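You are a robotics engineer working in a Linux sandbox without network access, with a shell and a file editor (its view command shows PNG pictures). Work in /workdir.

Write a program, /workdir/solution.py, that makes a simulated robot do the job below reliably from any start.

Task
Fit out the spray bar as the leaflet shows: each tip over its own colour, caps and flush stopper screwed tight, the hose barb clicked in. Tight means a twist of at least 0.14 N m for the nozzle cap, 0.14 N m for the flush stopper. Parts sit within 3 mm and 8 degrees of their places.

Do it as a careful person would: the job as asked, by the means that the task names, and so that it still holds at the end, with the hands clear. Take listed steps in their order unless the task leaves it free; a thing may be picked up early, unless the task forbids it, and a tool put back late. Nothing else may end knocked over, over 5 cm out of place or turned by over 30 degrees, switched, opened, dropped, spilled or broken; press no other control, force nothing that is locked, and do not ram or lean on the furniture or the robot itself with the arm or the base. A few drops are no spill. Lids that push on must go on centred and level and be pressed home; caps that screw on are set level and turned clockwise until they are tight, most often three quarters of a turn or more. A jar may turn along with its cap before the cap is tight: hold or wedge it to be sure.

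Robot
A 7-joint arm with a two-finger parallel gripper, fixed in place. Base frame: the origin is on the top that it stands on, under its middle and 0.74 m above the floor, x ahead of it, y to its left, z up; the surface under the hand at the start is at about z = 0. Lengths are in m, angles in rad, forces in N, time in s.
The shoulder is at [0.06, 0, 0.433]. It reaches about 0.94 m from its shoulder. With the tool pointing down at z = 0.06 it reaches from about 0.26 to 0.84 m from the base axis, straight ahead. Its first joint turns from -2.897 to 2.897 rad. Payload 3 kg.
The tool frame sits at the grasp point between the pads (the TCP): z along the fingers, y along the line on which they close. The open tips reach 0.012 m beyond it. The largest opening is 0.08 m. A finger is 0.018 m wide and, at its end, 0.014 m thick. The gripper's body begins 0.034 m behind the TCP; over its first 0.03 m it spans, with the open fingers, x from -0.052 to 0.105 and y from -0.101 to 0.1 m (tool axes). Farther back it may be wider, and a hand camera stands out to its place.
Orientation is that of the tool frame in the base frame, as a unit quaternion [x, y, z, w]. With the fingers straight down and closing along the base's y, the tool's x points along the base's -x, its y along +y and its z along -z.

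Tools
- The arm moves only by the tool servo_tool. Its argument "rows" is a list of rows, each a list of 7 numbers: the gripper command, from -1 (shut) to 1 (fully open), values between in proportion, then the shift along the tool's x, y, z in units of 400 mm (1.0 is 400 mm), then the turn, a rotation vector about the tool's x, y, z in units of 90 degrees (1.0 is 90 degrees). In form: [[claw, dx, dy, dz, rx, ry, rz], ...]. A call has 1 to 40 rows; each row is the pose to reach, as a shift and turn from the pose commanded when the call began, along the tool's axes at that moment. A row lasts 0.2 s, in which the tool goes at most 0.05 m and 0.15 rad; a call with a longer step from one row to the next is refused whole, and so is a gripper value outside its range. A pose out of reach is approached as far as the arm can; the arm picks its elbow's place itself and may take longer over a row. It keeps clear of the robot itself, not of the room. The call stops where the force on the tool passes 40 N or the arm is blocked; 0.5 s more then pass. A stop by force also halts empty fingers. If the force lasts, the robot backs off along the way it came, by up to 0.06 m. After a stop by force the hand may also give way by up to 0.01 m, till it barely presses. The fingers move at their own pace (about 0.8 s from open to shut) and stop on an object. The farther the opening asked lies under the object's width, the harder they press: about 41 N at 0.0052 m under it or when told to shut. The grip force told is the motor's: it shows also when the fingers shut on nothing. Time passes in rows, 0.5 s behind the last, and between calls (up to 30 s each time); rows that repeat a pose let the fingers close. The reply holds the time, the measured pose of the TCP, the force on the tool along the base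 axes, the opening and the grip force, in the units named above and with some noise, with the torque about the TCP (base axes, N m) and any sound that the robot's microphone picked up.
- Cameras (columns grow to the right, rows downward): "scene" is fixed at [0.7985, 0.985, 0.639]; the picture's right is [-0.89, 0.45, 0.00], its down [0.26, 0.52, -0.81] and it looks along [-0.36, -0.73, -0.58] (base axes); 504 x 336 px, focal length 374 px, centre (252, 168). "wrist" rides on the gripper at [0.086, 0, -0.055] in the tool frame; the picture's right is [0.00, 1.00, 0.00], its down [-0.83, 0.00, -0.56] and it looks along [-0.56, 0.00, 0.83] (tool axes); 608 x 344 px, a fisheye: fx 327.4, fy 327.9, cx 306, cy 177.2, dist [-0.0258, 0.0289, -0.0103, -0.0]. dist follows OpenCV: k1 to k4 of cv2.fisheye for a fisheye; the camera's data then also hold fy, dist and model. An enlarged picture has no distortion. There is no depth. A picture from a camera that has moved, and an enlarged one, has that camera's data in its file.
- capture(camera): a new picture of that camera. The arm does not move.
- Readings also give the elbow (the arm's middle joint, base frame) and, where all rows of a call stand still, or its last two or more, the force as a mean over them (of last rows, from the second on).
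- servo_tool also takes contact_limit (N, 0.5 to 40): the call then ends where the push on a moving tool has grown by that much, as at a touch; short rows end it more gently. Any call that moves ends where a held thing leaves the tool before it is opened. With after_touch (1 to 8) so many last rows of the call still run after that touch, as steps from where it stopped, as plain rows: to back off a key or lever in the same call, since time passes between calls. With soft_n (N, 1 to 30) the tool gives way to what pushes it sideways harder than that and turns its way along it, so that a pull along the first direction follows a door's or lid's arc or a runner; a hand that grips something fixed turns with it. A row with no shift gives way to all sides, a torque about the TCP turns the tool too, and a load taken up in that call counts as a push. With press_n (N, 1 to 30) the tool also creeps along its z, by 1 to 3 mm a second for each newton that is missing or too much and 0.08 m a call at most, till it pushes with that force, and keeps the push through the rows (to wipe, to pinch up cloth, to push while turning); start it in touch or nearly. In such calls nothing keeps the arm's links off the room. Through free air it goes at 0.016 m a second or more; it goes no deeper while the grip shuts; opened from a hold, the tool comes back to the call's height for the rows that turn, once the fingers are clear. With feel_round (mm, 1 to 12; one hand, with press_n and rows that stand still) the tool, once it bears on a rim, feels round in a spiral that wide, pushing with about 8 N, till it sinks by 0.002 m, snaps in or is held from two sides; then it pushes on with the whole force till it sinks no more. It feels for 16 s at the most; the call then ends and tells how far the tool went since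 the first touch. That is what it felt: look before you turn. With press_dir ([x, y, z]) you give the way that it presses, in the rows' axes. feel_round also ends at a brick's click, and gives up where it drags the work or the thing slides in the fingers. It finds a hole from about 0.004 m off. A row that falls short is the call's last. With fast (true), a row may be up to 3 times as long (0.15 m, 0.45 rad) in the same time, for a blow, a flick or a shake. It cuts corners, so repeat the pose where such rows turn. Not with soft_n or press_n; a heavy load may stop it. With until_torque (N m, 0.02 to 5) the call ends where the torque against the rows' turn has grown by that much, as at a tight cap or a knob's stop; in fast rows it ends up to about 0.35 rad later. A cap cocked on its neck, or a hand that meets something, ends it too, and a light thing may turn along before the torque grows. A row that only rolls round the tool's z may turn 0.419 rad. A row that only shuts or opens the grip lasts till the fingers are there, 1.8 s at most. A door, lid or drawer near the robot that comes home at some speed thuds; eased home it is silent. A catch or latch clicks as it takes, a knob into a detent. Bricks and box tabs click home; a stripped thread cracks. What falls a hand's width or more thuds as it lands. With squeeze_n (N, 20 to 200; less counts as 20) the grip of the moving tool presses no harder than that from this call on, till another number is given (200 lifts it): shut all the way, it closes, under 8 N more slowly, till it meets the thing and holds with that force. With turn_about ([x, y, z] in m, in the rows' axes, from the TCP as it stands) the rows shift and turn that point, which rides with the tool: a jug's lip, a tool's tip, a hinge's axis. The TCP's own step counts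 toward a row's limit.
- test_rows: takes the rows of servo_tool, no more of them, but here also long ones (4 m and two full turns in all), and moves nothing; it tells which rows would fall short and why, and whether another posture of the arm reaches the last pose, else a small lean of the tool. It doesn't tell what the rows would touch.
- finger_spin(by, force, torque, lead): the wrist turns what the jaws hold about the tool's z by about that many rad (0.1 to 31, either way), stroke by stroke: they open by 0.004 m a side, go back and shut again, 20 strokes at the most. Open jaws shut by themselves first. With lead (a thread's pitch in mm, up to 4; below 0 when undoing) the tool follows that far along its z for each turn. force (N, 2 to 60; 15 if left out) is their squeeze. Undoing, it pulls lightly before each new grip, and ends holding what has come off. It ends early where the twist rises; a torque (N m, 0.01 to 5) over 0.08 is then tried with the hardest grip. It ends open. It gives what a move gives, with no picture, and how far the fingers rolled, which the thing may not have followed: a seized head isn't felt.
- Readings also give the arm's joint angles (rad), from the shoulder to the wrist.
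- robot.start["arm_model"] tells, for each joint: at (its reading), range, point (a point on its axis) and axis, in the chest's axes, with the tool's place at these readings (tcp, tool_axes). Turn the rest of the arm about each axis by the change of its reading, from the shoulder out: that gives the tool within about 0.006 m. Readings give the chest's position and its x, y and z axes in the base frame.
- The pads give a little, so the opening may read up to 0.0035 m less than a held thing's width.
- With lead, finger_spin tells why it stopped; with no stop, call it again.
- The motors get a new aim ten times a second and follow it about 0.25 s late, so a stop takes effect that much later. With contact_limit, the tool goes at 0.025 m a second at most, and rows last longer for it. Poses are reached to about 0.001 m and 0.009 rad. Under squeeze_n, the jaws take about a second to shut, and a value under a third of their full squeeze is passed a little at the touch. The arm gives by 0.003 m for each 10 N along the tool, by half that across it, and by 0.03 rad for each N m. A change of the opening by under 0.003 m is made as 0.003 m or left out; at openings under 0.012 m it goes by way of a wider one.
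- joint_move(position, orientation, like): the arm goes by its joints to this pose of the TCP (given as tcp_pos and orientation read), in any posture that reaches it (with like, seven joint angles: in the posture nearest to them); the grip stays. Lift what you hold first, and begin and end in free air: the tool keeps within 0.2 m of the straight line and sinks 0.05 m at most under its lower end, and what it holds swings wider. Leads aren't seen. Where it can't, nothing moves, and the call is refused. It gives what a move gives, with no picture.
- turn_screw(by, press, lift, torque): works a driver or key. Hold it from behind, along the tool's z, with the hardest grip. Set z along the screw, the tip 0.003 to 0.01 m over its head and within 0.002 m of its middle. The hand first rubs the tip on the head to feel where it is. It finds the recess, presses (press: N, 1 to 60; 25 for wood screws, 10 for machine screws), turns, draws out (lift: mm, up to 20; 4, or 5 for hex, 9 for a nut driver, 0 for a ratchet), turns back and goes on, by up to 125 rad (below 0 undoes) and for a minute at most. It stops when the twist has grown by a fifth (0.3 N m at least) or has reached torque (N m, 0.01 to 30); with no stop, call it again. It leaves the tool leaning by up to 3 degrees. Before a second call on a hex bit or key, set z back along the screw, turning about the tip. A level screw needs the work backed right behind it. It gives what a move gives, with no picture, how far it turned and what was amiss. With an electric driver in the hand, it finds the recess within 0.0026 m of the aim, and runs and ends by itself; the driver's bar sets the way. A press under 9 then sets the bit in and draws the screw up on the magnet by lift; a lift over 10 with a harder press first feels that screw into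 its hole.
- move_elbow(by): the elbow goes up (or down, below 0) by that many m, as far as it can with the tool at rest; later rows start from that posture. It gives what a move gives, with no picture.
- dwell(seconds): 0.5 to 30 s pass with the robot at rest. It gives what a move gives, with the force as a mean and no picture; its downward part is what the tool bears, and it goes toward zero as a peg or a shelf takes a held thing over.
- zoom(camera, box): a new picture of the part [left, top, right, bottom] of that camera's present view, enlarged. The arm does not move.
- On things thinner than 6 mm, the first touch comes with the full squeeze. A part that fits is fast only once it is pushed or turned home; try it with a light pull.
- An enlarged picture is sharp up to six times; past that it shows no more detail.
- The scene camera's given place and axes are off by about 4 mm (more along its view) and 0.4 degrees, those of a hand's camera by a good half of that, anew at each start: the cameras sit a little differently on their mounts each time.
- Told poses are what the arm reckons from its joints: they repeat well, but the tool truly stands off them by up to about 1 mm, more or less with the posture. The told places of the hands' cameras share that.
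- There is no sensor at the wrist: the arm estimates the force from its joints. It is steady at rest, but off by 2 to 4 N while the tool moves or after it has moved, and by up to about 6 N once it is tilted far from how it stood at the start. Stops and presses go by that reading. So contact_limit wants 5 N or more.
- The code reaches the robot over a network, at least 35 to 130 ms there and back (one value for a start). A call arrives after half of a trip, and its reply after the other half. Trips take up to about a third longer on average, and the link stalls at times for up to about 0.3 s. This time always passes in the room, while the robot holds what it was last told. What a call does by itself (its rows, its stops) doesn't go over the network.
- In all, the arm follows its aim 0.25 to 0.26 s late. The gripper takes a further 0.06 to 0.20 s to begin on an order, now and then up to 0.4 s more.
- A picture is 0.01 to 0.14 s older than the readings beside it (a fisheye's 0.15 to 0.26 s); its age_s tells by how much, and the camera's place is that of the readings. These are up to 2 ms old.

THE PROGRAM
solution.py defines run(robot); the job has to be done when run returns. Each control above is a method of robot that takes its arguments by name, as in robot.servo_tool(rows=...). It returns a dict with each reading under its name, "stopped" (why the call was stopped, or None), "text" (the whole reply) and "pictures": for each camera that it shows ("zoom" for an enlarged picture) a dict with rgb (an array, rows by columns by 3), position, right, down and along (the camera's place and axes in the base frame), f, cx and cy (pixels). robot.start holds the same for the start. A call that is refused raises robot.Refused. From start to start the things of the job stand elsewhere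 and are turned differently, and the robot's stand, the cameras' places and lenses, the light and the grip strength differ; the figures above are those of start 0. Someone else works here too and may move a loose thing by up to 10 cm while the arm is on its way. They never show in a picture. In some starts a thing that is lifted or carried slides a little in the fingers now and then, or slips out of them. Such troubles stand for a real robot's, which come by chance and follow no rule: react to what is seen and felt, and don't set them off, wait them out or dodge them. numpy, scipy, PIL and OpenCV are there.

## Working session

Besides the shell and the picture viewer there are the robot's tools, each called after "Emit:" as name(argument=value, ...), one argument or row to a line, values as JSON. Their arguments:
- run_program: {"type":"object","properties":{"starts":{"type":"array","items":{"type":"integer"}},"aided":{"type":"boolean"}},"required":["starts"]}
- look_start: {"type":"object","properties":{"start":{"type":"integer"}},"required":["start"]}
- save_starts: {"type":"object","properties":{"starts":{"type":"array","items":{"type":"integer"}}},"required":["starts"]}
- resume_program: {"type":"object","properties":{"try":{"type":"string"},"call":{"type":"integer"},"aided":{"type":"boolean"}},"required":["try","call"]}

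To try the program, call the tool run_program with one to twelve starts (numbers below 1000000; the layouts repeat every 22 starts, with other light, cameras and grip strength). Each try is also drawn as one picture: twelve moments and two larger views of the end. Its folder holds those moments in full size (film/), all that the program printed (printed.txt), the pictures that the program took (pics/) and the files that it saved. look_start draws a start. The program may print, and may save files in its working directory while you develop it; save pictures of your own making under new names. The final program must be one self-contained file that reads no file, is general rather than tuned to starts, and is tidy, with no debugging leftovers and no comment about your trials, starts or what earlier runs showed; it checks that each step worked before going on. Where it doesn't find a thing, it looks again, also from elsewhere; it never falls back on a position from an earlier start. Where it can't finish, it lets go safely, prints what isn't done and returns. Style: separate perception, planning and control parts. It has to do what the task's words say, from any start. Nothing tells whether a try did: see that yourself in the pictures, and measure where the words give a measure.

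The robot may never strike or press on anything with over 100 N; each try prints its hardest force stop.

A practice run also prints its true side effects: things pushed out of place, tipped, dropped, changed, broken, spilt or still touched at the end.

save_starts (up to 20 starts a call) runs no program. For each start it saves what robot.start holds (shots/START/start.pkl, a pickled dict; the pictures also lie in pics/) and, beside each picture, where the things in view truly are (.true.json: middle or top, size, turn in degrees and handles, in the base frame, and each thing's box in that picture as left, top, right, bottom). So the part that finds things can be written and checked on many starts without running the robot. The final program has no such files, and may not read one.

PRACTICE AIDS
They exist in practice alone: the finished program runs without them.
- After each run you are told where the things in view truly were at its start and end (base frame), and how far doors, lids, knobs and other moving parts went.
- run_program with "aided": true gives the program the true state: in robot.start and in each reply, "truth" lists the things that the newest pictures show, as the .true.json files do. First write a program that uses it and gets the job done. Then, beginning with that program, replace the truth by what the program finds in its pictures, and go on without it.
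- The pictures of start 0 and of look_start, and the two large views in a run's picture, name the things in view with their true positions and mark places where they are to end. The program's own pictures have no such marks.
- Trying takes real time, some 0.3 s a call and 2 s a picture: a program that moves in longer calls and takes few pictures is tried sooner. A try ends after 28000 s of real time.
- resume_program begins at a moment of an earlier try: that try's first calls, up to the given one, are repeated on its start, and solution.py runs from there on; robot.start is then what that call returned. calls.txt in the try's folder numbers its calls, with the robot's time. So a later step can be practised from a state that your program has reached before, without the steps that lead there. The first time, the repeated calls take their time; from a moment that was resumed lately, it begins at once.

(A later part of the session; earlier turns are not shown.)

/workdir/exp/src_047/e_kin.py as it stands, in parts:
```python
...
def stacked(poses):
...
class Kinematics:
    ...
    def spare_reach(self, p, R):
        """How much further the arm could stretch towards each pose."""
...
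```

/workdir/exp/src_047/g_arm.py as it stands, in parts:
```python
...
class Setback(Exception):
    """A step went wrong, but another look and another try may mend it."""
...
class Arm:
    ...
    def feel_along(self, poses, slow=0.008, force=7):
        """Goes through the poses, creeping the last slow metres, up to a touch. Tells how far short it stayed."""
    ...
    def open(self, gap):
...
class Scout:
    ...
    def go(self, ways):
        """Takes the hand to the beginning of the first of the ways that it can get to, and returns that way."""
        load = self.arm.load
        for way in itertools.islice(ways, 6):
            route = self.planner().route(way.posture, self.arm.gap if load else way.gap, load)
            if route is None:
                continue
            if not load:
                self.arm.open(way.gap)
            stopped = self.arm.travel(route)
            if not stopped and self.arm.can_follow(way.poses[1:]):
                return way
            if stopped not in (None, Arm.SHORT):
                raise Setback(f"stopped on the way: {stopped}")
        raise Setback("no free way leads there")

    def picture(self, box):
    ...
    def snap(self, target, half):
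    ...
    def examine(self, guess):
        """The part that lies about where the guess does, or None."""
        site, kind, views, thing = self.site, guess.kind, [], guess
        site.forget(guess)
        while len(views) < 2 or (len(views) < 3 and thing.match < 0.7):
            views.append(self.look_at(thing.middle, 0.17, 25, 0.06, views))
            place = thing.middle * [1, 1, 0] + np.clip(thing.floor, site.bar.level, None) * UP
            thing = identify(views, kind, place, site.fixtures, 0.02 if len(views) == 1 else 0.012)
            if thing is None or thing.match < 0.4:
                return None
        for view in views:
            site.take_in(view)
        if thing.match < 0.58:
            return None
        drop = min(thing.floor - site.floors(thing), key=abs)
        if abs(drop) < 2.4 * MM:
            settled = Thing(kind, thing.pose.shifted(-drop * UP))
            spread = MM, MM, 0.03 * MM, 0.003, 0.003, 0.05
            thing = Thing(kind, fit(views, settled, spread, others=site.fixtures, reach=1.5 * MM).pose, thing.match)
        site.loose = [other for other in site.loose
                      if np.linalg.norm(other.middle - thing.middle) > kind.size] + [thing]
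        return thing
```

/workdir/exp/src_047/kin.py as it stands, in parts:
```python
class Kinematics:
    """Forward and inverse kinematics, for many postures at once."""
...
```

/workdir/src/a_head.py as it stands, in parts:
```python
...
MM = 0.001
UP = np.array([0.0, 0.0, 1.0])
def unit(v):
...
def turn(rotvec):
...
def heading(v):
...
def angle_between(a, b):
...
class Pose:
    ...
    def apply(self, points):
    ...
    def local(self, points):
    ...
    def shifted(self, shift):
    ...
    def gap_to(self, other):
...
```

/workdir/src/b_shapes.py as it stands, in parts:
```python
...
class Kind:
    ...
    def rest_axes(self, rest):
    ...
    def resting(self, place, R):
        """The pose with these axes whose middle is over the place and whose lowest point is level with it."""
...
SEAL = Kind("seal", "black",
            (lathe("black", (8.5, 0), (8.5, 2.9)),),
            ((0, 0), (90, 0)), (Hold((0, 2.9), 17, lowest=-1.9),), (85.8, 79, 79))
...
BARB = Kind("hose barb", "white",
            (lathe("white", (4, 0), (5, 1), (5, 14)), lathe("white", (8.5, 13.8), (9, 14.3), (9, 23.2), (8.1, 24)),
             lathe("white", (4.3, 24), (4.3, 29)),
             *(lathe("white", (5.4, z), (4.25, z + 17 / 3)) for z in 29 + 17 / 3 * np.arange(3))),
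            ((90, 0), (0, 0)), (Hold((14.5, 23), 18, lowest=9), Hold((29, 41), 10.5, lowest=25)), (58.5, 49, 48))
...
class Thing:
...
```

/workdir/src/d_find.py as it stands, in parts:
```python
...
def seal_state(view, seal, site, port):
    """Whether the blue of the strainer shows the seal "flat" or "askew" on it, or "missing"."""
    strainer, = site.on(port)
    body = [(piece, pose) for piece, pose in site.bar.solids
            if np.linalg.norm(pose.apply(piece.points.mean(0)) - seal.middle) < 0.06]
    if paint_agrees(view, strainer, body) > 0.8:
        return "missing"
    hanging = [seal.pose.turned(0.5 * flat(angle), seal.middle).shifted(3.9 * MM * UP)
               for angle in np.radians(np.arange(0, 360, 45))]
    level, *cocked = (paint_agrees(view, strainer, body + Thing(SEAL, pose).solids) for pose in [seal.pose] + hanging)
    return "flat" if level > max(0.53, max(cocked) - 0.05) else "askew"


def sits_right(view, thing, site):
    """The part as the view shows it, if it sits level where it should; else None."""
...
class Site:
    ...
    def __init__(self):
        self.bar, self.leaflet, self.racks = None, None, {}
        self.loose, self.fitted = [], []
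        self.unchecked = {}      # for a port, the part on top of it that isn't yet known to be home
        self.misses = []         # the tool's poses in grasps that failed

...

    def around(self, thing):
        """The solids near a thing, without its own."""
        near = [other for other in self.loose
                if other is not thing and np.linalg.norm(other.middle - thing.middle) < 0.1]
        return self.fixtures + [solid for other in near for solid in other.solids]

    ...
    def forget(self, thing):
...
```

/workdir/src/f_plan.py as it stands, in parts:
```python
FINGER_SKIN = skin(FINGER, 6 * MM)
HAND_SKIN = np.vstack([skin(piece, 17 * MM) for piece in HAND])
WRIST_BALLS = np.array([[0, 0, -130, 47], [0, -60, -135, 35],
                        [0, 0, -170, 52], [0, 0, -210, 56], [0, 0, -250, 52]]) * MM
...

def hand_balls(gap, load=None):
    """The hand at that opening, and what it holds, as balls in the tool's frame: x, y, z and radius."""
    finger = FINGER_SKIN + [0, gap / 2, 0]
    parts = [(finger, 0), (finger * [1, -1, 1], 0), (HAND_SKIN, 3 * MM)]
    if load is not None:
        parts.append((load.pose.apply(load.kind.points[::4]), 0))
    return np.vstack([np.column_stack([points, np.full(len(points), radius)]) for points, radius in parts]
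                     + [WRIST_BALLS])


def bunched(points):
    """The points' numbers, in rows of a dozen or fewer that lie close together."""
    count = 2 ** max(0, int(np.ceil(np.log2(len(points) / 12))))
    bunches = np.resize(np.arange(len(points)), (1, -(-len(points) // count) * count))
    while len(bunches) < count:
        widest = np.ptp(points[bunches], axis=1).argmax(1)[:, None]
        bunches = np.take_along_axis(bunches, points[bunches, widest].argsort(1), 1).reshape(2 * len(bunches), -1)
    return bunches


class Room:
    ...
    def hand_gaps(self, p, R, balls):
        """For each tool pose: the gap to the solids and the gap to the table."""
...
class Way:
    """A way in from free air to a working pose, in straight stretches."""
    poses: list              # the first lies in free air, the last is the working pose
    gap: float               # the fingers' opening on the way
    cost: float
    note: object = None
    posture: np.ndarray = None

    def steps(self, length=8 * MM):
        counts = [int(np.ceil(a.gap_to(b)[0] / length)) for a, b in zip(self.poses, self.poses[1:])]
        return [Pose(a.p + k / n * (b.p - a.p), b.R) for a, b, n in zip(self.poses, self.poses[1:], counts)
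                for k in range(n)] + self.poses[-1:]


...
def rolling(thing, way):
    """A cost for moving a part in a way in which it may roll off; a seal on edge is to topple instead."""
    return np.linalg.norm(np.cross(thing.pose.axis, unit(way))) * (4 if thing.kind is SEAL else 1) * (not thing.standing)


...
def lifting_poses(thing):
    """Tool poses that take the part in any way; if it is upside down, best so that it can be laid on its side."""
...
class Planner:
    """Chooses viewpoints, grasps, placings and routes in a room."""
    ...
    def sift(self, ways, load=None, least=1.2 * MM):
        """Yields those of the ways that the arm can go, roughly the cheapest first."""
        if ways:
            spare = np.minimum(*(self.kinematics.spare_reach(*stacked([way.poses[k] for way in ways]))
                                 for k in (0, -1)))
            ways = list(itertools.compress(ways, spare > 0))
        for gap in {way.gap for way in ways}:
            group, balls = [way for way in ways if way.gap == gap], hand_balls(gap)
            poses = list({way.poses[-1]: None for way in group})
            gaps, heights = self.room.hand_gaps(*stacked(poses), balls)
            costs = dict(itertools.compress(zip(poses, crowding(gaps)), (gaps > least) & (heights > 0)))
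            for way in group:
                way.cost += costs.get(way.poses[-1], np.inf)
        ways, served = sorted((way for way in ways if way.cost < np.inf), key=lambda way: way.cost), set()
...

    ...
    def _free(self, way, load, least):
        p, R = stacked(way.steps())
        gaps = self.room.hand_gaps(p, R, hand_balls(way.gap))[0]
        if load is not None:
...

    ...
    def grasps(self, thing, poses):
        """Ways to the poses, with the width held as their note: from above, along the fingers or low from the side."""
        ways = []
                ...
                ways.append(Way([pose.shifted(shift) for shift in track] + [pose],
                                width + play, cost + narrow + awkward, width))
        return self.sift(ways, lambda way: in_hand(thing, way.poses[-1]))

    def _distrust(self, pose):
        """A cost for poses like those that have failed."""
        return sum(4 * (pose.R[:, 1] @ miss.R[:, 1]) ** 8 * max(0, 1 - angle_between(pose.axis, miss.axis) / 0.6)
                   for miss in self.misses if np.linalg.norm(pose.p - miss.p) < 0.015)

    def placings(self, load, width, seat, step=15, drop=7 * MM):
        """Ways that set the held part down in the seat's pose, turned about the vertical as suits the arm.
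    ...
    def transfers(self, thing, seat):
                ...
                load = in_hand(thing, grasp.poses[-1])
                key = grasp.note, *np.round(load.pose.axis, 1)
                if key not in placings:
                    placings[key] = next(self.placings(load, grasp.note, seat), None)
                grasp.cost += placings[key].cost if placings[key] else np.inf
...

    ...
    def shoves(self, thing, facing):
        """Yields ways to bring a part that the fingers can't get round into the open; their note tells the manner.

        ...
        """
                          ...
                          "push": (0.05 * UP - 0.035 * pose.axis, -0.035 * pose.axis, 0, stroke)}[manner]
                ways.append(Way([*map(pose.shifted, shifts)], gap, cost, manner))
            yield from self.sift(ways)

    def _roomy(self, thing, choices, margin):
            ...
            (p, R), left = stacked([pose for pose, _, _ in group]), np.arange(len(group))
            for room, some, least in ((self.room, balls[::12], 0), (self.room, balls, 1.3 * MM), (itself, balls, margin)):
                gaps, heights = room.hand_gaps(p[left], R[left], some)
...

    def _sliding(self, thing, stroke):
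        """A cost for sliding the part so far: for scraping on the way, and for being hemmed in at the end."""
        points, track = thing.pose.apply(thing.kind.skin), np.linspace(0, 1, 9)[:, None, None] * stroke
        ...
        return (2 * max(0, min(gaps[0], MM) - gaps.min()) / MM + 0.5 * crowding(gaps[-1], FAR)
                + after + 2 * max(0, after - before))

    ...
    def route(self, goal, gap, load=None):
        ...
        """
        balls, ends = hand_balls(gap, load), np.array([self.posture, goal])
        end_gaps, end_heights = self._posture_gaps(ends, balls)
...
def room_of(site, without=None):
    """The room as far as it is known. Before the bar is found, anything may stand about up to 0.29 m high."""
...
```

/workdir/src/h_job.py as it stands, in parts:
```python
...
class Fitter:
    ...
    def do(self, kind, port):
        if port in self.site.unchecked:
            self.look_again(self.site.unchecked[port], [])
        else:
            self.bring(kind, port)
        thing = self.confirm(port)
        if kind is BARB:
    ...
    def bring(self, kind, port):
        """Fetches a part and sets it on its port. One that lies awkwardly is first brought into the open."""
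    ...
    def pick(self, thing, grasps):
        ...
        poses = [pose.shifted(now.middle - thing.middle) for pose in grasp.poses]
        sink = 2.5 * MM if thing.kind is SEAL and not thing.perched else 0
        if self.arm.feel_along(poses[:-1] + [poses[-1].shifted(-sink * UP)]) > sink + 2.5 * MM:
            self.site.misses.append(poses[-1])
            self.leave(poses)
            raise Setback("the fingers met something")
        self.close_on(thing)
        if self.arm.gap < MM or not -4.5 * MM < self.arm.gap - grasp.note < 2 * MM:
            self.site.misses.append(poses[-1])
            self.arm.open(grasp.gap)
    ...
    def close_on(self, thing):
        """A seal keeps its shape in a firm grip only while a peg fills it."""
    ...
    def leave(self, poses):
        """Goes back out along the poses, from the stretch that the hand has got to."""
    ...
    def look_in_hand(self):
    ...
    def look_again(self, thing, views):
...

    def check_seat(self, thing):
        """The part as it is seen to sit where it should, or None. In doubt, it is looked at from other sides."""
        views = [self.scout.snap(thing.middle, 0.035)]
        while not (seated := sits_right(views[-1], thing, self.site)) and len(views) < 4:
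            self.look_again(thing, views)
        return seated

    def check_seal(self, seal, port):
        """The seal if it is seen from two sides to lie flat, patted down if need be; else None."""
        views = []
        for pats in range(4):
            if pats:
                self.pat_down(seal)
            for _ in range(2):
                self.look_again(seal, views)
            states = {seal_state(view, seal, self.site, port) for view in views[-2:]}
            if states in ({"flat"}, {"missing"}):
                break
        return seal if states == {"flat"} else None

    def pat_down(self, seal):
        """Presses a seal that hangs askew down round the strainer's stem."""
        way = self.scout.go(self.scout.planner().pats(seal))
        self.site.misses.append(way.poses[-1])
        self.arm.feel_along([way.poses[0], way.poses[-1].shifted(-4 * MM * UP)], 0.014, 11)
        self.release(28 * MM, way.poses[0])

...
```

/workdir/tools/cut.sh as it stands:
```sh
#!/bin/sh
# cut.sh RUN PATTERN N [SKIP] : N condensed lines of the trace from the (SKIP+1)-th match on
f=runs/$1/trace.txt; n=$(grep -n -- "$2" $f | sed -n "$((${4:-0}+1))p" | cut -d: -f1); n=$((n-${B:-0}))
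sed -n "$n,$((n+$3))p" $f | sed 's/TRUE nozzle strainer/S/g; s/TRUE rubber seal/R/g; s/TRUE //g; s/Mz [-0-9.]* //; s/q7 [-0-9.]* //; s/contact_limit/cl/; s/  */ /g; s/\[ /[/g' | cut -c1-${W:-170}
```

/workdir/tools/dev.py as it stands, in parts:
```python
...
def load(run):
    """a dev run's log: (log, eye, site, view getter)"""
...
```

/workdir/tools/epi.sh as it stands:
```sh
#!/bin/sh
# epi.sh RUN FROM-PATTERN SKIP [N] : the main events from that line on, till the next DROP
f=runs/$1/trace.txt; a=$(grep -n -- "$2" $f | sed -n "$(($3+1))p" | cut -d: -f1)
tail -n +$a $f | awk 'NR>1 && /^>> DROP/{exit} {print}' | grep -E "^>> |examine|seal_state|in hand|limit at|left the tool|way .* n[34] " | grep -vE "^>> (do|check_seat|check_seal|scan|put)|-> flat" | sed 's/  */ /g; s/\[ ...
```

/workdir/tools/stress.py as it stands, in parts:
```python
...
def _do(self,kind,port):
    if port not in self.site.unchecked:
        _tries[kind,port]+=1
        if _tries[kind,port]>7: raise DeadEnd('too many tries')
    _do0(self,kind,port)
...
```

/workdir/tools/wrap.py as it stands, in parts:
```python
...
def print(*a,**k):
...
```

```bash
cd /workdir && export PYTHONPATH=$PYTHONPATH:. && cat > /tmp/e4.py <<'EOF'
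from tools.ed import sub
sub('f_plan.py',
('def hand_balls','def bunched'),
'''def hand_balls(*gaps, load=None):
    """The hand at each of the openings, and what it holds, as balls in the tool's frame: x, y, z and radius."""
    parts = [((FINGER_SKIN + [0, gap / 2, 0]) * [1, side, 1], 0) for gap in gaps for side in (1, -1)]
    parts.append((HAND_SKIN, 3 * MM))
    if load is not None:
        parts.append((load.pose.apply(load.kind.points[::4]), 0))
    return np.vstack([np.column_stack([points, np.full(len(points), radius)]) for points, radius in parts]
                     + [WRIST_BALLS])


''',
"hand_balls(gap, load), np.array","hand_balls(gap, load=load), np.array",
'''    note: object = None
    posture: np.ndarray = None
''','''    note: object = None
    shut: float = None       # the opening on the way back, if the fingers close
    posture: np.ndarray = None

    @property
    def gaps(self):
        return (self.gap,) if self.shut is None else (self.gap, self.shut)
''',
'''            spare = np.minimum(*(self.kinematics.spare_reach(*stacked([way.poses[k] for way in ways]))
                                 for k in (0, -1)))
            ways = list(itertools.compress(ways, spare > 0))
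        for gap in {way.gap for way in ways}:
            group, balls = [way for way in ways if way.gap == gap], hand_balls(gap)
''','''            spare = self.kinematics.spare_reach(*stacked([pose for way in ways for pose in way.poses]))
            firsts = np.cumsum([0] + [len(way.poses) for way in ways[:-1]])
            ways = list(itertools.compress(ways, np.minimum.reduceat(spare, firsts) > 0))
        for openings in {way.gaps for way in ways}:
            group, balls = [way for way in ways if way.gaps == openings], hand_balls(*openings)
''',
"gaps = self.room.hand_gaps(p, R, hand_balls(way.gap))[0]","gaps = self.room.hand_gaps(p, R, hand_balls(*way.gaps))[0]",
'''"""Ways to the poses, with the width held as their note: from above, along the fingers or low from the side."""''',
'''"""Ways to the poses at which the fingers shut: from above, along the fingers or low from the side."""''',
"width + play, cost + narrow + awkward, width))","width + play, cost + narrow + awkward, shut=width))",
"key = grasp.note, *np","key = grasp.shut, *np",
"self.placings(load, grasp.note, seat)","self.placings(load, grasp.shut, seat)",
"ways.append(Way([*map(pose.shifted, shifts)], gap, cost, manner))","ways.append(Way([*map(pose.shifted, shifts)], gap, cost, manner, gap / 3 if manner == \"nip\" else None))",
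'''        """A cost for sliding the part so far: for scraping on the way, and for being hemmed in at the end."""''',
'''        """A cost for sliding the part so far: for scraping on the way, and for ending hemmed in or far out."""''',
'''                + after + 2 * max(0, after - before))''',
'''                + after + 2 * max(0, after - before) + 60 * max(0, np.hypot(*(thing.middle + stroke)[:2]) - 0.76))''',
'''    return np.linalg.norm(np.cross(thing.pose.axis, unit(way))) * (4 if thing.kind is SEAL else 1) * (not thing.standing)''',
'''    weight = 0 if thing.standing else 4 if thing.kind is SEAL else 1
    return weight * np.linalg.norm(np.cross(thing.pose.axis, unit(way)))''',
'''            for room, some, least in ((self.room, balls[::12], 0), (self.room, balls, 1.3 * MM), (itself, balls, margin)):''',
'''            tests = (self.room, balls[::12], 0), (self.room, balls, 1.3 * MM), (itself, balls, margin)
            for room, some, least in tests:''')
sub('g_arm.py',
'''                raise Setback(f"stopped on the way: {stopped}")
''','''                raise Setback(f"stopped on the way: {stopped}")
            self.site.misses.append(way.poses[-1])
''',
'''        if thing.match < 0.58:
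            return None
''','''        if thing.match < 0.58 or site.engulfs(thing):
            return None
''')
sub('d_find.py',
'''    def around(self, thing):''','''    def engulfs(self, thing):
        """Whether a seal would lie inside the furniture: a socket's mouth looks much like one."""
        points = thing.pose.apply(thing.kind.points)
        inside = [np.all(pose.local(points) @ piece.planes[:, :3].T + piece.planes[:, 3] < 0, axis=1)
                  for piece, pose in self.furniture]
        return thing.kind is SEAL and np.any(inside, axis=0).mean() > 0.5

    def around(self, thing):''')
sub('h_job.py',
"self.arm.gap - grasp.note < 2","self.arm.gap - grasp.shut < 2",
'''            self.site.misses.append(poses[-1])
            self.leave(poses)
            raise Setback("the fingers met something")
        self.close_on(thing)''','''            self.give_up(grasp, poses, "the fingers met something")
        self.close_on(thing)''',
'''            self.site.misses.append(poses[-1])
            self.arm.open(grasp.gap)
            self.leave(poses)
            raise Setback("the fingers missed it")
        self.site.forget(thing)
''','''            self.give_up(grasp, poses, "the fingers missed it")
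''',
'''        self.leave(poses)
        self.look_in_hand()
''','''        if self.arm.feel_along([tool, tool.shifted(6 * MM * unit(poses[-2].p - poses[-1].p))], force=20) > 3 * MM:
            self.give_up(grasp, poses, "it doesn't come away")
        self.site.forget(thing)
        self.leave(poses)
        self.site.misses.append(poses[-1])
        self.look_in_hand()

    def give_up(self, grasp, poses, reason):
        """Opens the fingers, goes back, and remembers the grasp as a bad one."""
        self.site.misses.append(poses[-1])
        self.arm.open(grasp.gap)
        self.leave(poses)
        raise Setback(reason)
''')
EOF
python3 /tmp/e4.py; grep -n "hand_balls(\|\.note" tools/*.py | cut -c1-120; cat tools/mc4.py
```

```text
tools/mc4.py:23:        s+=' %s%d,%d/%d/c%.0f'%(w.note[0],-np.degrees(np.arcsin(w.poses[-1].R[2,0])),np.degrees(np.arcsi
tools/mc4.py:24:        d=(w.poses[1].p-w.poses[2].p) if w.note!='push' else (w.poses[3].p-w.poses[2].p); d=d-(2.5*MM*un
tools/mc4.py:25:        misses.append(w.poses[3 if w.note=='drag' else 2]); t=Thing(kind,t.pose.shifted(d))
"""mc4.py SEED N : parts beside or under the bar: ideal shoves till they can be taken"""
exec(open('tools/dev.py').read())
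rng=np.random.default_rng(int(sys.argv[1]))
KS=[(STRAINER,1,2),(SEAL,0,5),(SEAL,1,5),(TIPS['green'],1,8),(TIPS['green'],0,8),(CAP,0,11),(BARB,0,12),(STOPPER,0,13)]
W={}; out=[]
for i in range(int(sys.argv[2])):
  for kind,rest,upto in KS:
    r=RUNS[rng.integers(len(RUNS))]
    if r not in W: W[r]=world(r,14)
    site,pl,eye=W[r]; allf=site.__dict__.setdefault('allf',list(site.fitted)); site.fitted=allf[:upto]
    site.fitted=[Thing(f.kind,f.pose.turned(rng.uniform(0,6.3)*UP)) for f in site.fitted]; site.loose=[]
    while 1:
        x,y=rng.uniform(-.21,.21),rng.uniform(-.04,.04)
        t=Thing(kind,kind.resting(site.bar.pose.apply([x,y,0]),turn(rng.uniform(0,6.3)*UP)@kind.rest_axes(kind.rests[rest])))
        pts=t.pose.apply(kind.skin)
        if pl().room.distance(pts[None],np.zeros(len(pts)),False)[0]>0: break
    t0=time.time(); s=''; misses=[]; first=t
    for n in range(5):
        site.loose=[t]; p=pl(t); p.misses=misses; s+=' (%d,%d)'%tuple(site.bar.pose.local(t.middle)[:2]*1000)
        if next(p.grasps(t,lifting_poses(t)),None): s+=' OK'; break
        w=next(p.shoves(t,heading(site.bar.pose.R[:,0])),None)
        if not w: s+=' NONE'; break
        s+=' %s%d,%d/%d/c%.0f'%(w.note[0],-np.degrees(np.arcsin(w.poses[-1].R[2,0])),np.degrees(np.arcsin(w.poses[-1].R[2,1])),w.gap*1000,w.cost)
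        d=(w.poses[1].p-w.poses[2].p) if w.note!='push' else (w.poses[3].p-w.poses[2].p); d=d-(2.5*MM*unit(d) if w.note=='push' else 0)
        misses.append(w.poses[3 if w.note=='drag' else 2]); t=Thing(kind,t.pose.shifted(d))
        if kind is SEAL: t=Thing(kind,kind.resting(t.middle*[1,1,0]+t.floor*UP,np.eye(3)))
    out.append((r,kind.name,upto,first.pose.p,first.pose.R,s,x,y))
    print(kind.name[:5],rest,s,'%.0fs'%(time.time()-t0),flush=True)
    pickle.dump(out,open('/tmp/mc4_%s.pkl'%sys.argv[1],'wb'))
```

```bash
cd /workdir && export PYTHONPATH=$PYTHONPATH:. && cat > /tmp/e5.py <<'EOF'
from tools.ed import sub
sub('h_job.py',
('        if self.arm.feel_along([tool, tool','        self.look_in_hand()\n\n    def give_up'),
'''        self.leave(poses)
        if self.arm.pose.gap_to(tool)[0] < 0.015:
            self.give_up(grasp, poses, "it doesn't come away")
        self.site.forget(thing)
''',
'''        sink = 2.5 * MM''','''        self.site.tried.append(poses[-1])
        sink = 2.5 * MM''',
'''        """Opens the fingers, goes back, and remembers the grasp as a bad one."""
        self.site.misses.append(poses[-1])
''','')
sub('d_find.py',"self.misses = []         # the tool's poses in grasps that failed","self.tried = []          # working poses of the tool; if one is wanted again, it has done no good")
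sub('f_plan.py','like those that have failed','like those that have been tried',
"miss.R[:, 1]) ** 8 * max(0, 1 - angle_between(pose.axis, miss.axis)","old.R[:, 1]) ** 8 * max(0, 1 - angle_between(pose.axis, old.axis)",
"for miss in self.misses if np.linalg.norm(pose.p - miss.p)","for old in self.misses if np.linalg.norm(pose.p - old.p)")
EOF
python3 /tmp/e5.py; sed -i 's/\bmisses\b/tried/g' src/[f-h]_*.py; sed -i 's/p\.misses=/p.tried=/' tools/mc4.py; grep -n "tried" src/*.py | cut -c1-140; cat > /tmp/t.py <<'EOF'
exec(open('tools/dev.py').read())
def show(w): return '%s c%.1f gap%.0f p%.0f r%.0f %s'%(w.note,w.cost,w.gap*1000,-np.degrees(np.arcsin(w.poses[-1].R[2,0])),np.degrees(np.arcsin(w.poses[-1].R[2,1])),np.round(((w.poses[1].p-w.poses[2].p) if w.note!='push' else (w.poses[3].p-w.poses[2].p))*1000) if w.note else np.round(w.poses[-1].axis,2))
for run,kind,P,R in(('049_start245',SEAL,[761.5,458.3,5.1],np.eye(3)),('049_start242',SEAL,[623.5,485.5,4.8],np.eye(3)),('049_start246',SEAL,[693.6,412.3,4.8],turn(np.radians(110)*UP)@SEAL.rest_axes((90,0))),('049_start246',BARB,[876,323,0],turn(np.radians(185)*UP)@BARB.rest_axes((90,0)))):
    G,eye,site,V=load(run); V(100); kin=Kinematics(G['start']); t=Thing(kind,kind.resting(np.array(P)*MM,R)); site.loose=[]
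    p=Planner(kin,room_of(site),G['views'][100]['q'],[]); t0=time.time()
    print(run,kind.name,'grasp',[show(w) for w in itertools.islice(p.grasps(t,lifting_poses(t)),2)],'%.0fs'%(time.time()-t0)); t0=time.time()
    print('   shove',[show(w) for w in itertools.islice(p.shoves(t,heading(site.bar.pose.R[:,0])),3)],'%.0fs'%(time.time()-t0),flush=True)
EOF
OPENBLAS_NUM_THREADS=1 python3 /tmp/t.py
```

```text
src/d_find.py:217:    If no rests are given, its usual ones are tried; if none of these fits well, it may lean on something.
src/d_find.py:383:        self.tried = []          # working poses of the tool; if one is wanted again, it has done no good
src/f_plan.py:286:    def __init__(self, kinematics, room, posture, tried):
src/f_plan.py:287:        self.kinematics, self.room, self.posture, self.tried = kinematics, room, posture, tried
src/f_plan.py:368:        """A cost for poses like those that have been tried."""
src/f_plan.py:370:                   for old in self.tried if np.linalg.norm(pose.p - old.p) < 0.015)
src/g_arm.py:151:        return Planner(self.arm.kinematics, room_of(self.site, without), self.arm.posture, self.site.tried)
src/g_arm.py:167:            self.site.tried.append(way.poses[-1])
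src/h_job.py:3:# Where a part is tried when it doesn't go in at once: ahead and sideways of the hand.
src/h_job.py:110:        self.site.tried.append(poses[-1])
src/h_job.py:150:        self.site.tried.append(touch)
src/h_job.py:163:        self.site.tried.append(start)
src/h_job.py:176:        self.site.tried.append(start)
src/h_job.py:282:        self.site.tried.append(way.poses[-1])
049_start245 seal grasp [] 0s
   shove ['drag c14.6 gap0 p-30 r0 [-39. -39.   0.]', 'drag c14.6 gap0 p-30 r0 [-39. -39.   0.]', 'drag c14.9 gap0 p30 r0 [-39. -39.   0.]'] 29s
049_start242 seal grasp ['None c3.5 gap29 p-0 r0 [ 0.  0. -1.]', 'None c3.5 gap29 p-0 r0 [ 0.  0. -1.]'] 0s
   shove ['push c8.9 gap0 p-0 r0 [-28.  28.   0.]', 'push c8.9 gap0 p-0 r0 [-28.  28.   0.]', 'drag c9.0 gap0 p-0 r0 [ 15. -26.   0.]'] 25s
049_start246 seal grasp [] 0s
   shove ['drag c10.4 gap0 p-0 r0 [ -0. -55.   0.]', 'drag c10.5 gap0 p-0 r0 [ -0. -55.   0.]', 'drag c10.5 gap0 p-0 r0 [ -0. -55.   0.]'] 23s
049_start246 hose barb grasp [] 1s
   shove ['drag c14.2 gap78 p-49 r0 [-48. -27.   0.]', 'drag c14.3 gap78 p-49 r0 [-53. -14.   0.]', 'drag c14.3 gap78 p-49 r0 [-39. -39.   0.]'] 56s
```

```bash
cd /workdir && export PYTHONPATH=$PYTHONPATH:. && cat > /tmp/e6.py <<'EOF'
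from tools.ed import sub
sub('h_job.py',
'''        if port in self.site.unchecked:
            self.look_again(self.site.unchecked[port], [])
        else:
            self.bring(kind, port)
''','''        if port not in self.site.unchecked:
            self.bring(kind, port)
''',
('    def check_seat(','    def pat_down'),
'''    def check_seat(self, thing):
        """The part as it is seen to sit where it should, or None. In doubt, it is looked at from other sides."""
        views, seated = [], None
        while not seated and len(views) < 4:
            if views or np.linalg.norm(self.arm.pose.p - thing.middle) > 0.09:
                self.look_again(thing, views)
            else:
                views.append(self.scout.snap(thing.middle, 0.035))
            seated = sits_right(views[-1], thing, self.site)
        return seated

    def check_seal(self, seal, port):
        """The seal if it is seen from two sides to lie flat, patted down if need be; else None."""
        views, states, pats = [], [], 0
        while states != ["flat"] * 2:
            askew = "askew" in states or len(set(states)) > 1
            if states == ["missing"] * 3 or (askew and pats == 3):
                return None
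            if askew:
                self.pat_down(seal)
                states, pats = [], pats + 1
            self.look_again(seal, views)
            states.append(seal_state(views[-1], seal, self.site, port))
        return seal

''')
sub('d_find.py','body) > 0.8:','body) > 0.86:')
EOF
python3 /tmp/e6.py; cat runs/049*/trace.txt | grep "seal_state" | grep -- "-> flat" | awk '{print $(NF-2), $NF-$(NF-2)}' | python3 -c "
import sys,numpy as np; a=np.loadtxt(sys.stdin); print(len(a),a.min(0),a.max(0),np.percentile(a,[2,10,90,98],axis=0))"; cat runs/049*/trace.txt | grep "seal_state" | grep -- "-> missing" | awk '{print $NF}' | sort | uniq -c | tr '\n' ' '; echo; tools/epi.sh 049_start244 ">> DROP route purple" 0 14;  tools/epi.sh 049_start244 ">> DROP lift flush" 0 14; tools/epi.sh 049_start246 ">> DROP lift cap" 0 10; tools/epi.sh 049_start244 ">> DROP lift hose" 0 10
```

```text
243 [ 0.57 -0.2 ] [0.71 0.01] [[ 0.64   -0.1716]
 [ 0.65   -0.13  ]
 [ 0.69   -0.04  ]
 [ 0.71   -0.01  ]]
      1 0.88       2 0.90       2 0.91       1 0.92       4 0.93       6 0.94       2 0.95       1 0.97 
>> DROP route purple tip [338. -273. 92.] bar frame [-112. -58. 92.]
>> setback purple tip, middle nozzle: DROP
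 ex <purple tip [338. -273.6 7.4] fl-0.2 tilt0 yaw-0 m0.89>
>> pick <purple tip [338. -273.6 7.4] fl-0.2 tilt0 yaw-0 m0.89>
>> setback purple tip, middle nozzle: the fingers missed it
 ex None
 ex <purple tip [255.2 -295.3 7.3] fl-0.3 tilt0 yaw2 m0.91>
>> pick <purple tip [255.2 -295.3 7.3] fl-0.3 tilt0 yaw2 m0.91>
 #577 servo 5 t1041 [256. -296.1 61.6] F [-1.8, -1.5, 0.2] Mz 0.0 gap 0.0 q7 0.319 ['stopped in row 4: the held thing left the tool; the commanded pos
 in hand <purple tip [254.9 -295. 67.1] fl59.5 tilt0 yaw2 m1.00> moved [0. 0. 0.] [0. 0. 0.]
>> setback purple tip, middle nozzle: it slipped out of the fingers
 ex <purple tip [255.8 -296.5 7.4] fl-0.2 tilt0 yaw0 m0.85>
>> pick <purple tip [255.8 -296.5 7.4] fl-0.2 tilt0 yaw0 m0.85>
 in hand <purple tip [255.6 -297. 67.] fl59.4 tilt0 yaw0 m0.54> moved [-0.2 0. -0.1] [-0. 0. -0.]
>> DROP lift flush stopper [450. -121. 73.] bar frame [-0. 94. 73.]
>> setback flush stopper, FLUSH: DROP
 ex <flush stopper [460.1 -139.1 8.5] fl-0.2 tilt114 yaw-168 m0.92>
>> pick <flush stopper [460.1 -139.1 8.5] fl-0.2 tilt114 yaw-168 m0.92>
 in hand <flush stopper [459.5 -139.4 68.5] fl59.0 tilt115 yaw-163 m0.80> moved [-0.8 0.2 -0.7] [-1.5 -7.8 -1.4]
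>> lay_down [282.3 -215.2 58.8]
 ex <flush stopper [610. 6. 8.5] fl-0.3 tilt114 yaw-137 m0.93>
>> pick <flush stopper [610. 6. 8.5] fl-0.3 tilt114 yaw-137 m0.93>
 in hand <flush stopper [609.3 5.6 68.4] fl59.7 tilt114 yaw-136 m0.93> moved [-0.1 -0. -0.1] [-0.2 0.2 -0.2]
 in hand <flush stopper [283.4 -215. 120.2] fl105.9 tilt4 yaw150 m0.98> moved [-0. -0. 1.] [0.2 3.7 0.2]
>> screw_down <flush stopper [282.3 -215.2 72.8] fl58.8 tilt0 yaw149 m1.00> FLUSH
>> setback flush stopper, FLUSH: it doesn't screw down
>> screw_down <flush stopper [282.3 -215.2 71.1] fl57.1 tilt0 yaw-170 m0.85> FLUSH
>> DROP lift cap [261. 204. 79.] bar frame [-121. 175. 79.]
>> setback cap, middle nozzle: DROP
 ex <cap [260.2 204. 9.8] fl-0.2 tilt0 yaw90 m0.85>
>> pick <cap [260.2 204. 9.8] fl-0.2 tilt0 yaw90 m0.85>
 in hand <cap [260.3 204.2 69.3] fl59.2 tilt1 yaw90 m0.96> moved [0.2 -0.1 -0.1] [0.4 0.1 -0.3]
 in hand <cap [470.3 165.8 126.1] fl116.0 tilt0 yaw45 m0.96> moved [0.1 -0. -0.1] [0.2 0. 0.1]
>> screw_down <cap [470.3 166.1 81.8] fl71.8 tilt0 yaw46 m0.95> middle nozzle
 ex <cap [379.6 24.4 9.8] fl-0.2 tilt0 yaw38 m0.92>
>> pick <cap [379.6 24.4 9.8] fl-0.2 tilt0 yaw38 m0.92>
 in hand <cap [379.4 24.2 70.5] fl59.7 tilt3 yaw38 m1.00> moved [0.4 -0. -0.2] [-0.7 -3. 1.1]
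>> DROP lift hose barb [663. -302. 74.] bar frame [212. -88. 74.]
>> setback hose barb, IN: DROP
 ex <hose barb [658.4 -299.5 8.8] fl-0.2 tilt90 yaw90 m0.79>
>> pick <hose barb [658.4 -299.5 8.8] fl-0.2 tilt90 yaw90 m0.79>
 in hand <hose barb [658.6 -299.4 69.1] fl60.0 tilt89 yaw90 m0.65> moved [-0.3 0. -0.4] [0.1 -0.5 0.5]
 in hand <hose barb [618.3 -214.1 121.9] fl98.9 tilt0 yaw0 m0.96> moved [0.1 0. -0.2] [0. -0.1 -0.4]
>> press_home <hose barb [618.3 -214.6 71.8] fl48.8 tilt0 yaw2 m1.00> IN
 ex <flush stopper [458. -135.8 8.5] fl-0.2 tilt114 yaw-171 m0.91>
>> pick <flush stopper [458. -135.8 8.5] fl-0.2 tilt114 yaw-171 m0.91>
 #915 servo 5 t1671 [459. -133.1 62.8] F [-1.4, -0.6, 0.4] Mz -0.1 gap 0.0 q7 1.045 ['stopped in row 5: the held thing left the tool; the commanded po
```

```bash
cd /workdir && W=175 tools/cut.sh 049_start244 ">> screw_down <flush" 62 | grep -v "steer dq\|feel_along\|go \|fit \[" | head -44
```

```text
>> screw_down <flush stopper [282.3 -215.2 72.8] fl58.8 tilt0 yaw149 m1.00> FLUSH
 #989 servo 1 t1805 [277.6 -223. 122. ] F [-1.3, 0.9, -2.5] gap 43.9 (0.9s)
 #990 servo 4 t1807 [277.8 -222.7 202.3] F [-0.8, -0.6, -1.8] gap 43.9 (1.1s)
 #991 servo 18 t1811 [303.2 -290.2 200.5] F [-2.1, -1.4, 0.7] gap 43.9 (2.9s)
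 #992 servo 6 t1813 [282.5 -215.4 130.8] F [-1.5, -2.2, 0.7] gap 43.9 (1.5s)
 #994 servo 18 {'cl': 7} t1817 [282.9 -215.3 86. ] F [-1.5, -0.3, 1.4] gap 43.9 (3.1s)
 #995 servo 9 t1820 [283.3 -216.1 86. ] F [-1.1, -0.7, 0.2] gap 43.9 (2.0s)
 #996 servo 1 t1820 [283. -215.8 85.6] F [-1.0, -0.9, 0.7] gap 43.9 (0.8s)
 #997 servo 1 {'squeeze_n': 200} t1822 [283. -215.8 85.5] F [-1.1, -0.6, 0.8] gap 5.2 (1.6s)
 #998 servo 16 {'until_torque': 0.35, 'press_n': 5} t1829 [282.3 -215.1 84.9] F [-1.3, 1.3, 5.9] gap 5.2 (11.2s)
 twist -> [3.1395 False] (11.2s)
 #999 servo 1 t1830 [282.2 -215. 84.9] F [-0.7, -2.0, 1.6] gap 44.3 (2.0s)
 #1000 servo 9 t1833 [282.7 -215.9 84. ] F [-0.9, -1.2, -0.3] gap 44.3 (2.4s)
 #1001 servo 1 t1834 [283.1 -215.5 84.5] F [-1.5, -1.2, 0.0] gap 44.3 (0.9s)
 #1002 servo 1 {'squeeze_n': 200} t1835 [283.2 -215.4 84.5] F [-1.3, -0.7, 0.2] gap 5.4 (1.4s)
 #1003 servo 16 {'until_torque': 0.35} t1840 [282.2 -215.6 83.8] F [-1.2, -1.0, 1.8] gap 5.4 ['stopped in row 13: the torque grew by the amount asked; the commanded pose is no
 #1004 servo 12 {'until_torque': 0.35} t1842 [282.2 -215.5 83.7] F [-1.5, -0.6, 1.5] gap 5.4 ['stopped in row 5: the torque grew by the amount asked; the commanded pose is now
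 twist -> [2.2207 True] (9.9s)
 #1005 servo 1 t1843 [282.2 -215.5 83.7] F [-1.4, -1.0, 0.9] gap 44.5 (1.4s)
 #1006 servo 4 t1844 [283. -215. 129.4] F [-0.2, -1.6, -0.5] gap 44.5 (1.2s)
>> check_seat <flush stopper [282.3 -215.2 66.8] fl52.8 tilt0 yaw-158 m1.00>
 #1007 view 247 flush stopper [0.282, -0.215, 0.07] tilt0 yaw-169.0 z[0.056, 0.084]
 sits_right <view 247> <flush stopper [282.3 -215.2 66.8] fl52.8 tilt0 yaw-158 m1.00> Site -> None (0.1s)
 #1008 servo 10 t1848 [322.1 -270.8 200.6] F [-2.3, -1.2, 0.6] gap 44.5 (2.5s)
 #1009 servo 20 t1852 [278.6 -216.6 145.3] F [0.1, -1.3, 1.0] gap 44.5 (4.0s)
 #1010 view 248 flush stopper [0.282, -0.215, 0.07] tilt0 yaw-169.0 z[0.056, 0.084]
 sits_right <view 248> <flush stopper [282.3 -215.2 66.8] fl52.8 tilt0 yaw-158 m1.00> Site -> None (0.1s)
 #1011 joint 0 t1855 [276.3 -231. 146.9] F [-1.2, 0.4, 0.5] gap 44.5 qerr0.02 (1.5s)
 #1012 joint 0 t1856 [271.1 -239.2 147.4] F [-0.9, -1.0, -0.3] gap 44.5 qerr0.01 (1.3s)
 #1013 joint 0 t1858 [267.7 -239.6 147.3] F [-0.2, -1.3, 0.7] gap 44.5 qerr0.06 (1.3s)
 #1014 joint 0 t1860 [265.8 -234.2 146.9] F [-1.3, -2.4, -0.3] gap 44.5 qerr0.13 (1.5s)
 #1015 joint 0 t1861 [267.5 -221.5 144.4] F [-1.1, -2.0, 1.0] gap 44.5 qerr0.12 (1.2s)
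 #1016 joint 0 t1862 [276. -204.6 143.3] F [-2.2, -2.1, 0.0] gap 44.5 qerr0.26 (1.5s)
 #1017 view 249 flush stopper [0.282, -0.215, 0.07] tilt0 yaw-169.0 z[0.056, 0.084]
 sits_right <view 249> <flush stopper [282.3 -215.2 66.8] fl52.8 tilt0 yaw-158 m1.00> Site -> None (0.1s)
 #1018 joint 0 t1865 [277.7 -253.9 147.1] F [-0.2, -0.9, -0.7] gap 44.5 qerr0.02 (2.2s)
 #1019 joint 0 t1866 [290.2 -270.9 150.7] F [-1.1, 0.3, -0.1] gap 44.5 qerr0.01 (1.8s)
 #1020 joint 0 t1868 [296. -258.1 148.3] F [-1.0, -2.2, -0.3] gap 44.5 qerr0.02 (1.7s)
 #1021 joint 0 t1870 [285.2 -226.8 143.6] F [0.0, -1.1, 0.0] gap 44.5 qerr0.05 (1.4s)
 #1022 view 250 flush stopper [0.282, -0.215, 0.07] tilt0 yaw-169.0 z[0.056, 0.084]
 sits_right <view 250> <flush stopper [282.3 -215.2 66.8] fl52.8 tilt0 yaw-158 m1.00> Site -> None (0.1s)
 ! screw_down Setback it doesn't screw down
 ! do Setback it doesn't screw down
>> setback flush stopper, FLUSH: it doesn't screw down
```

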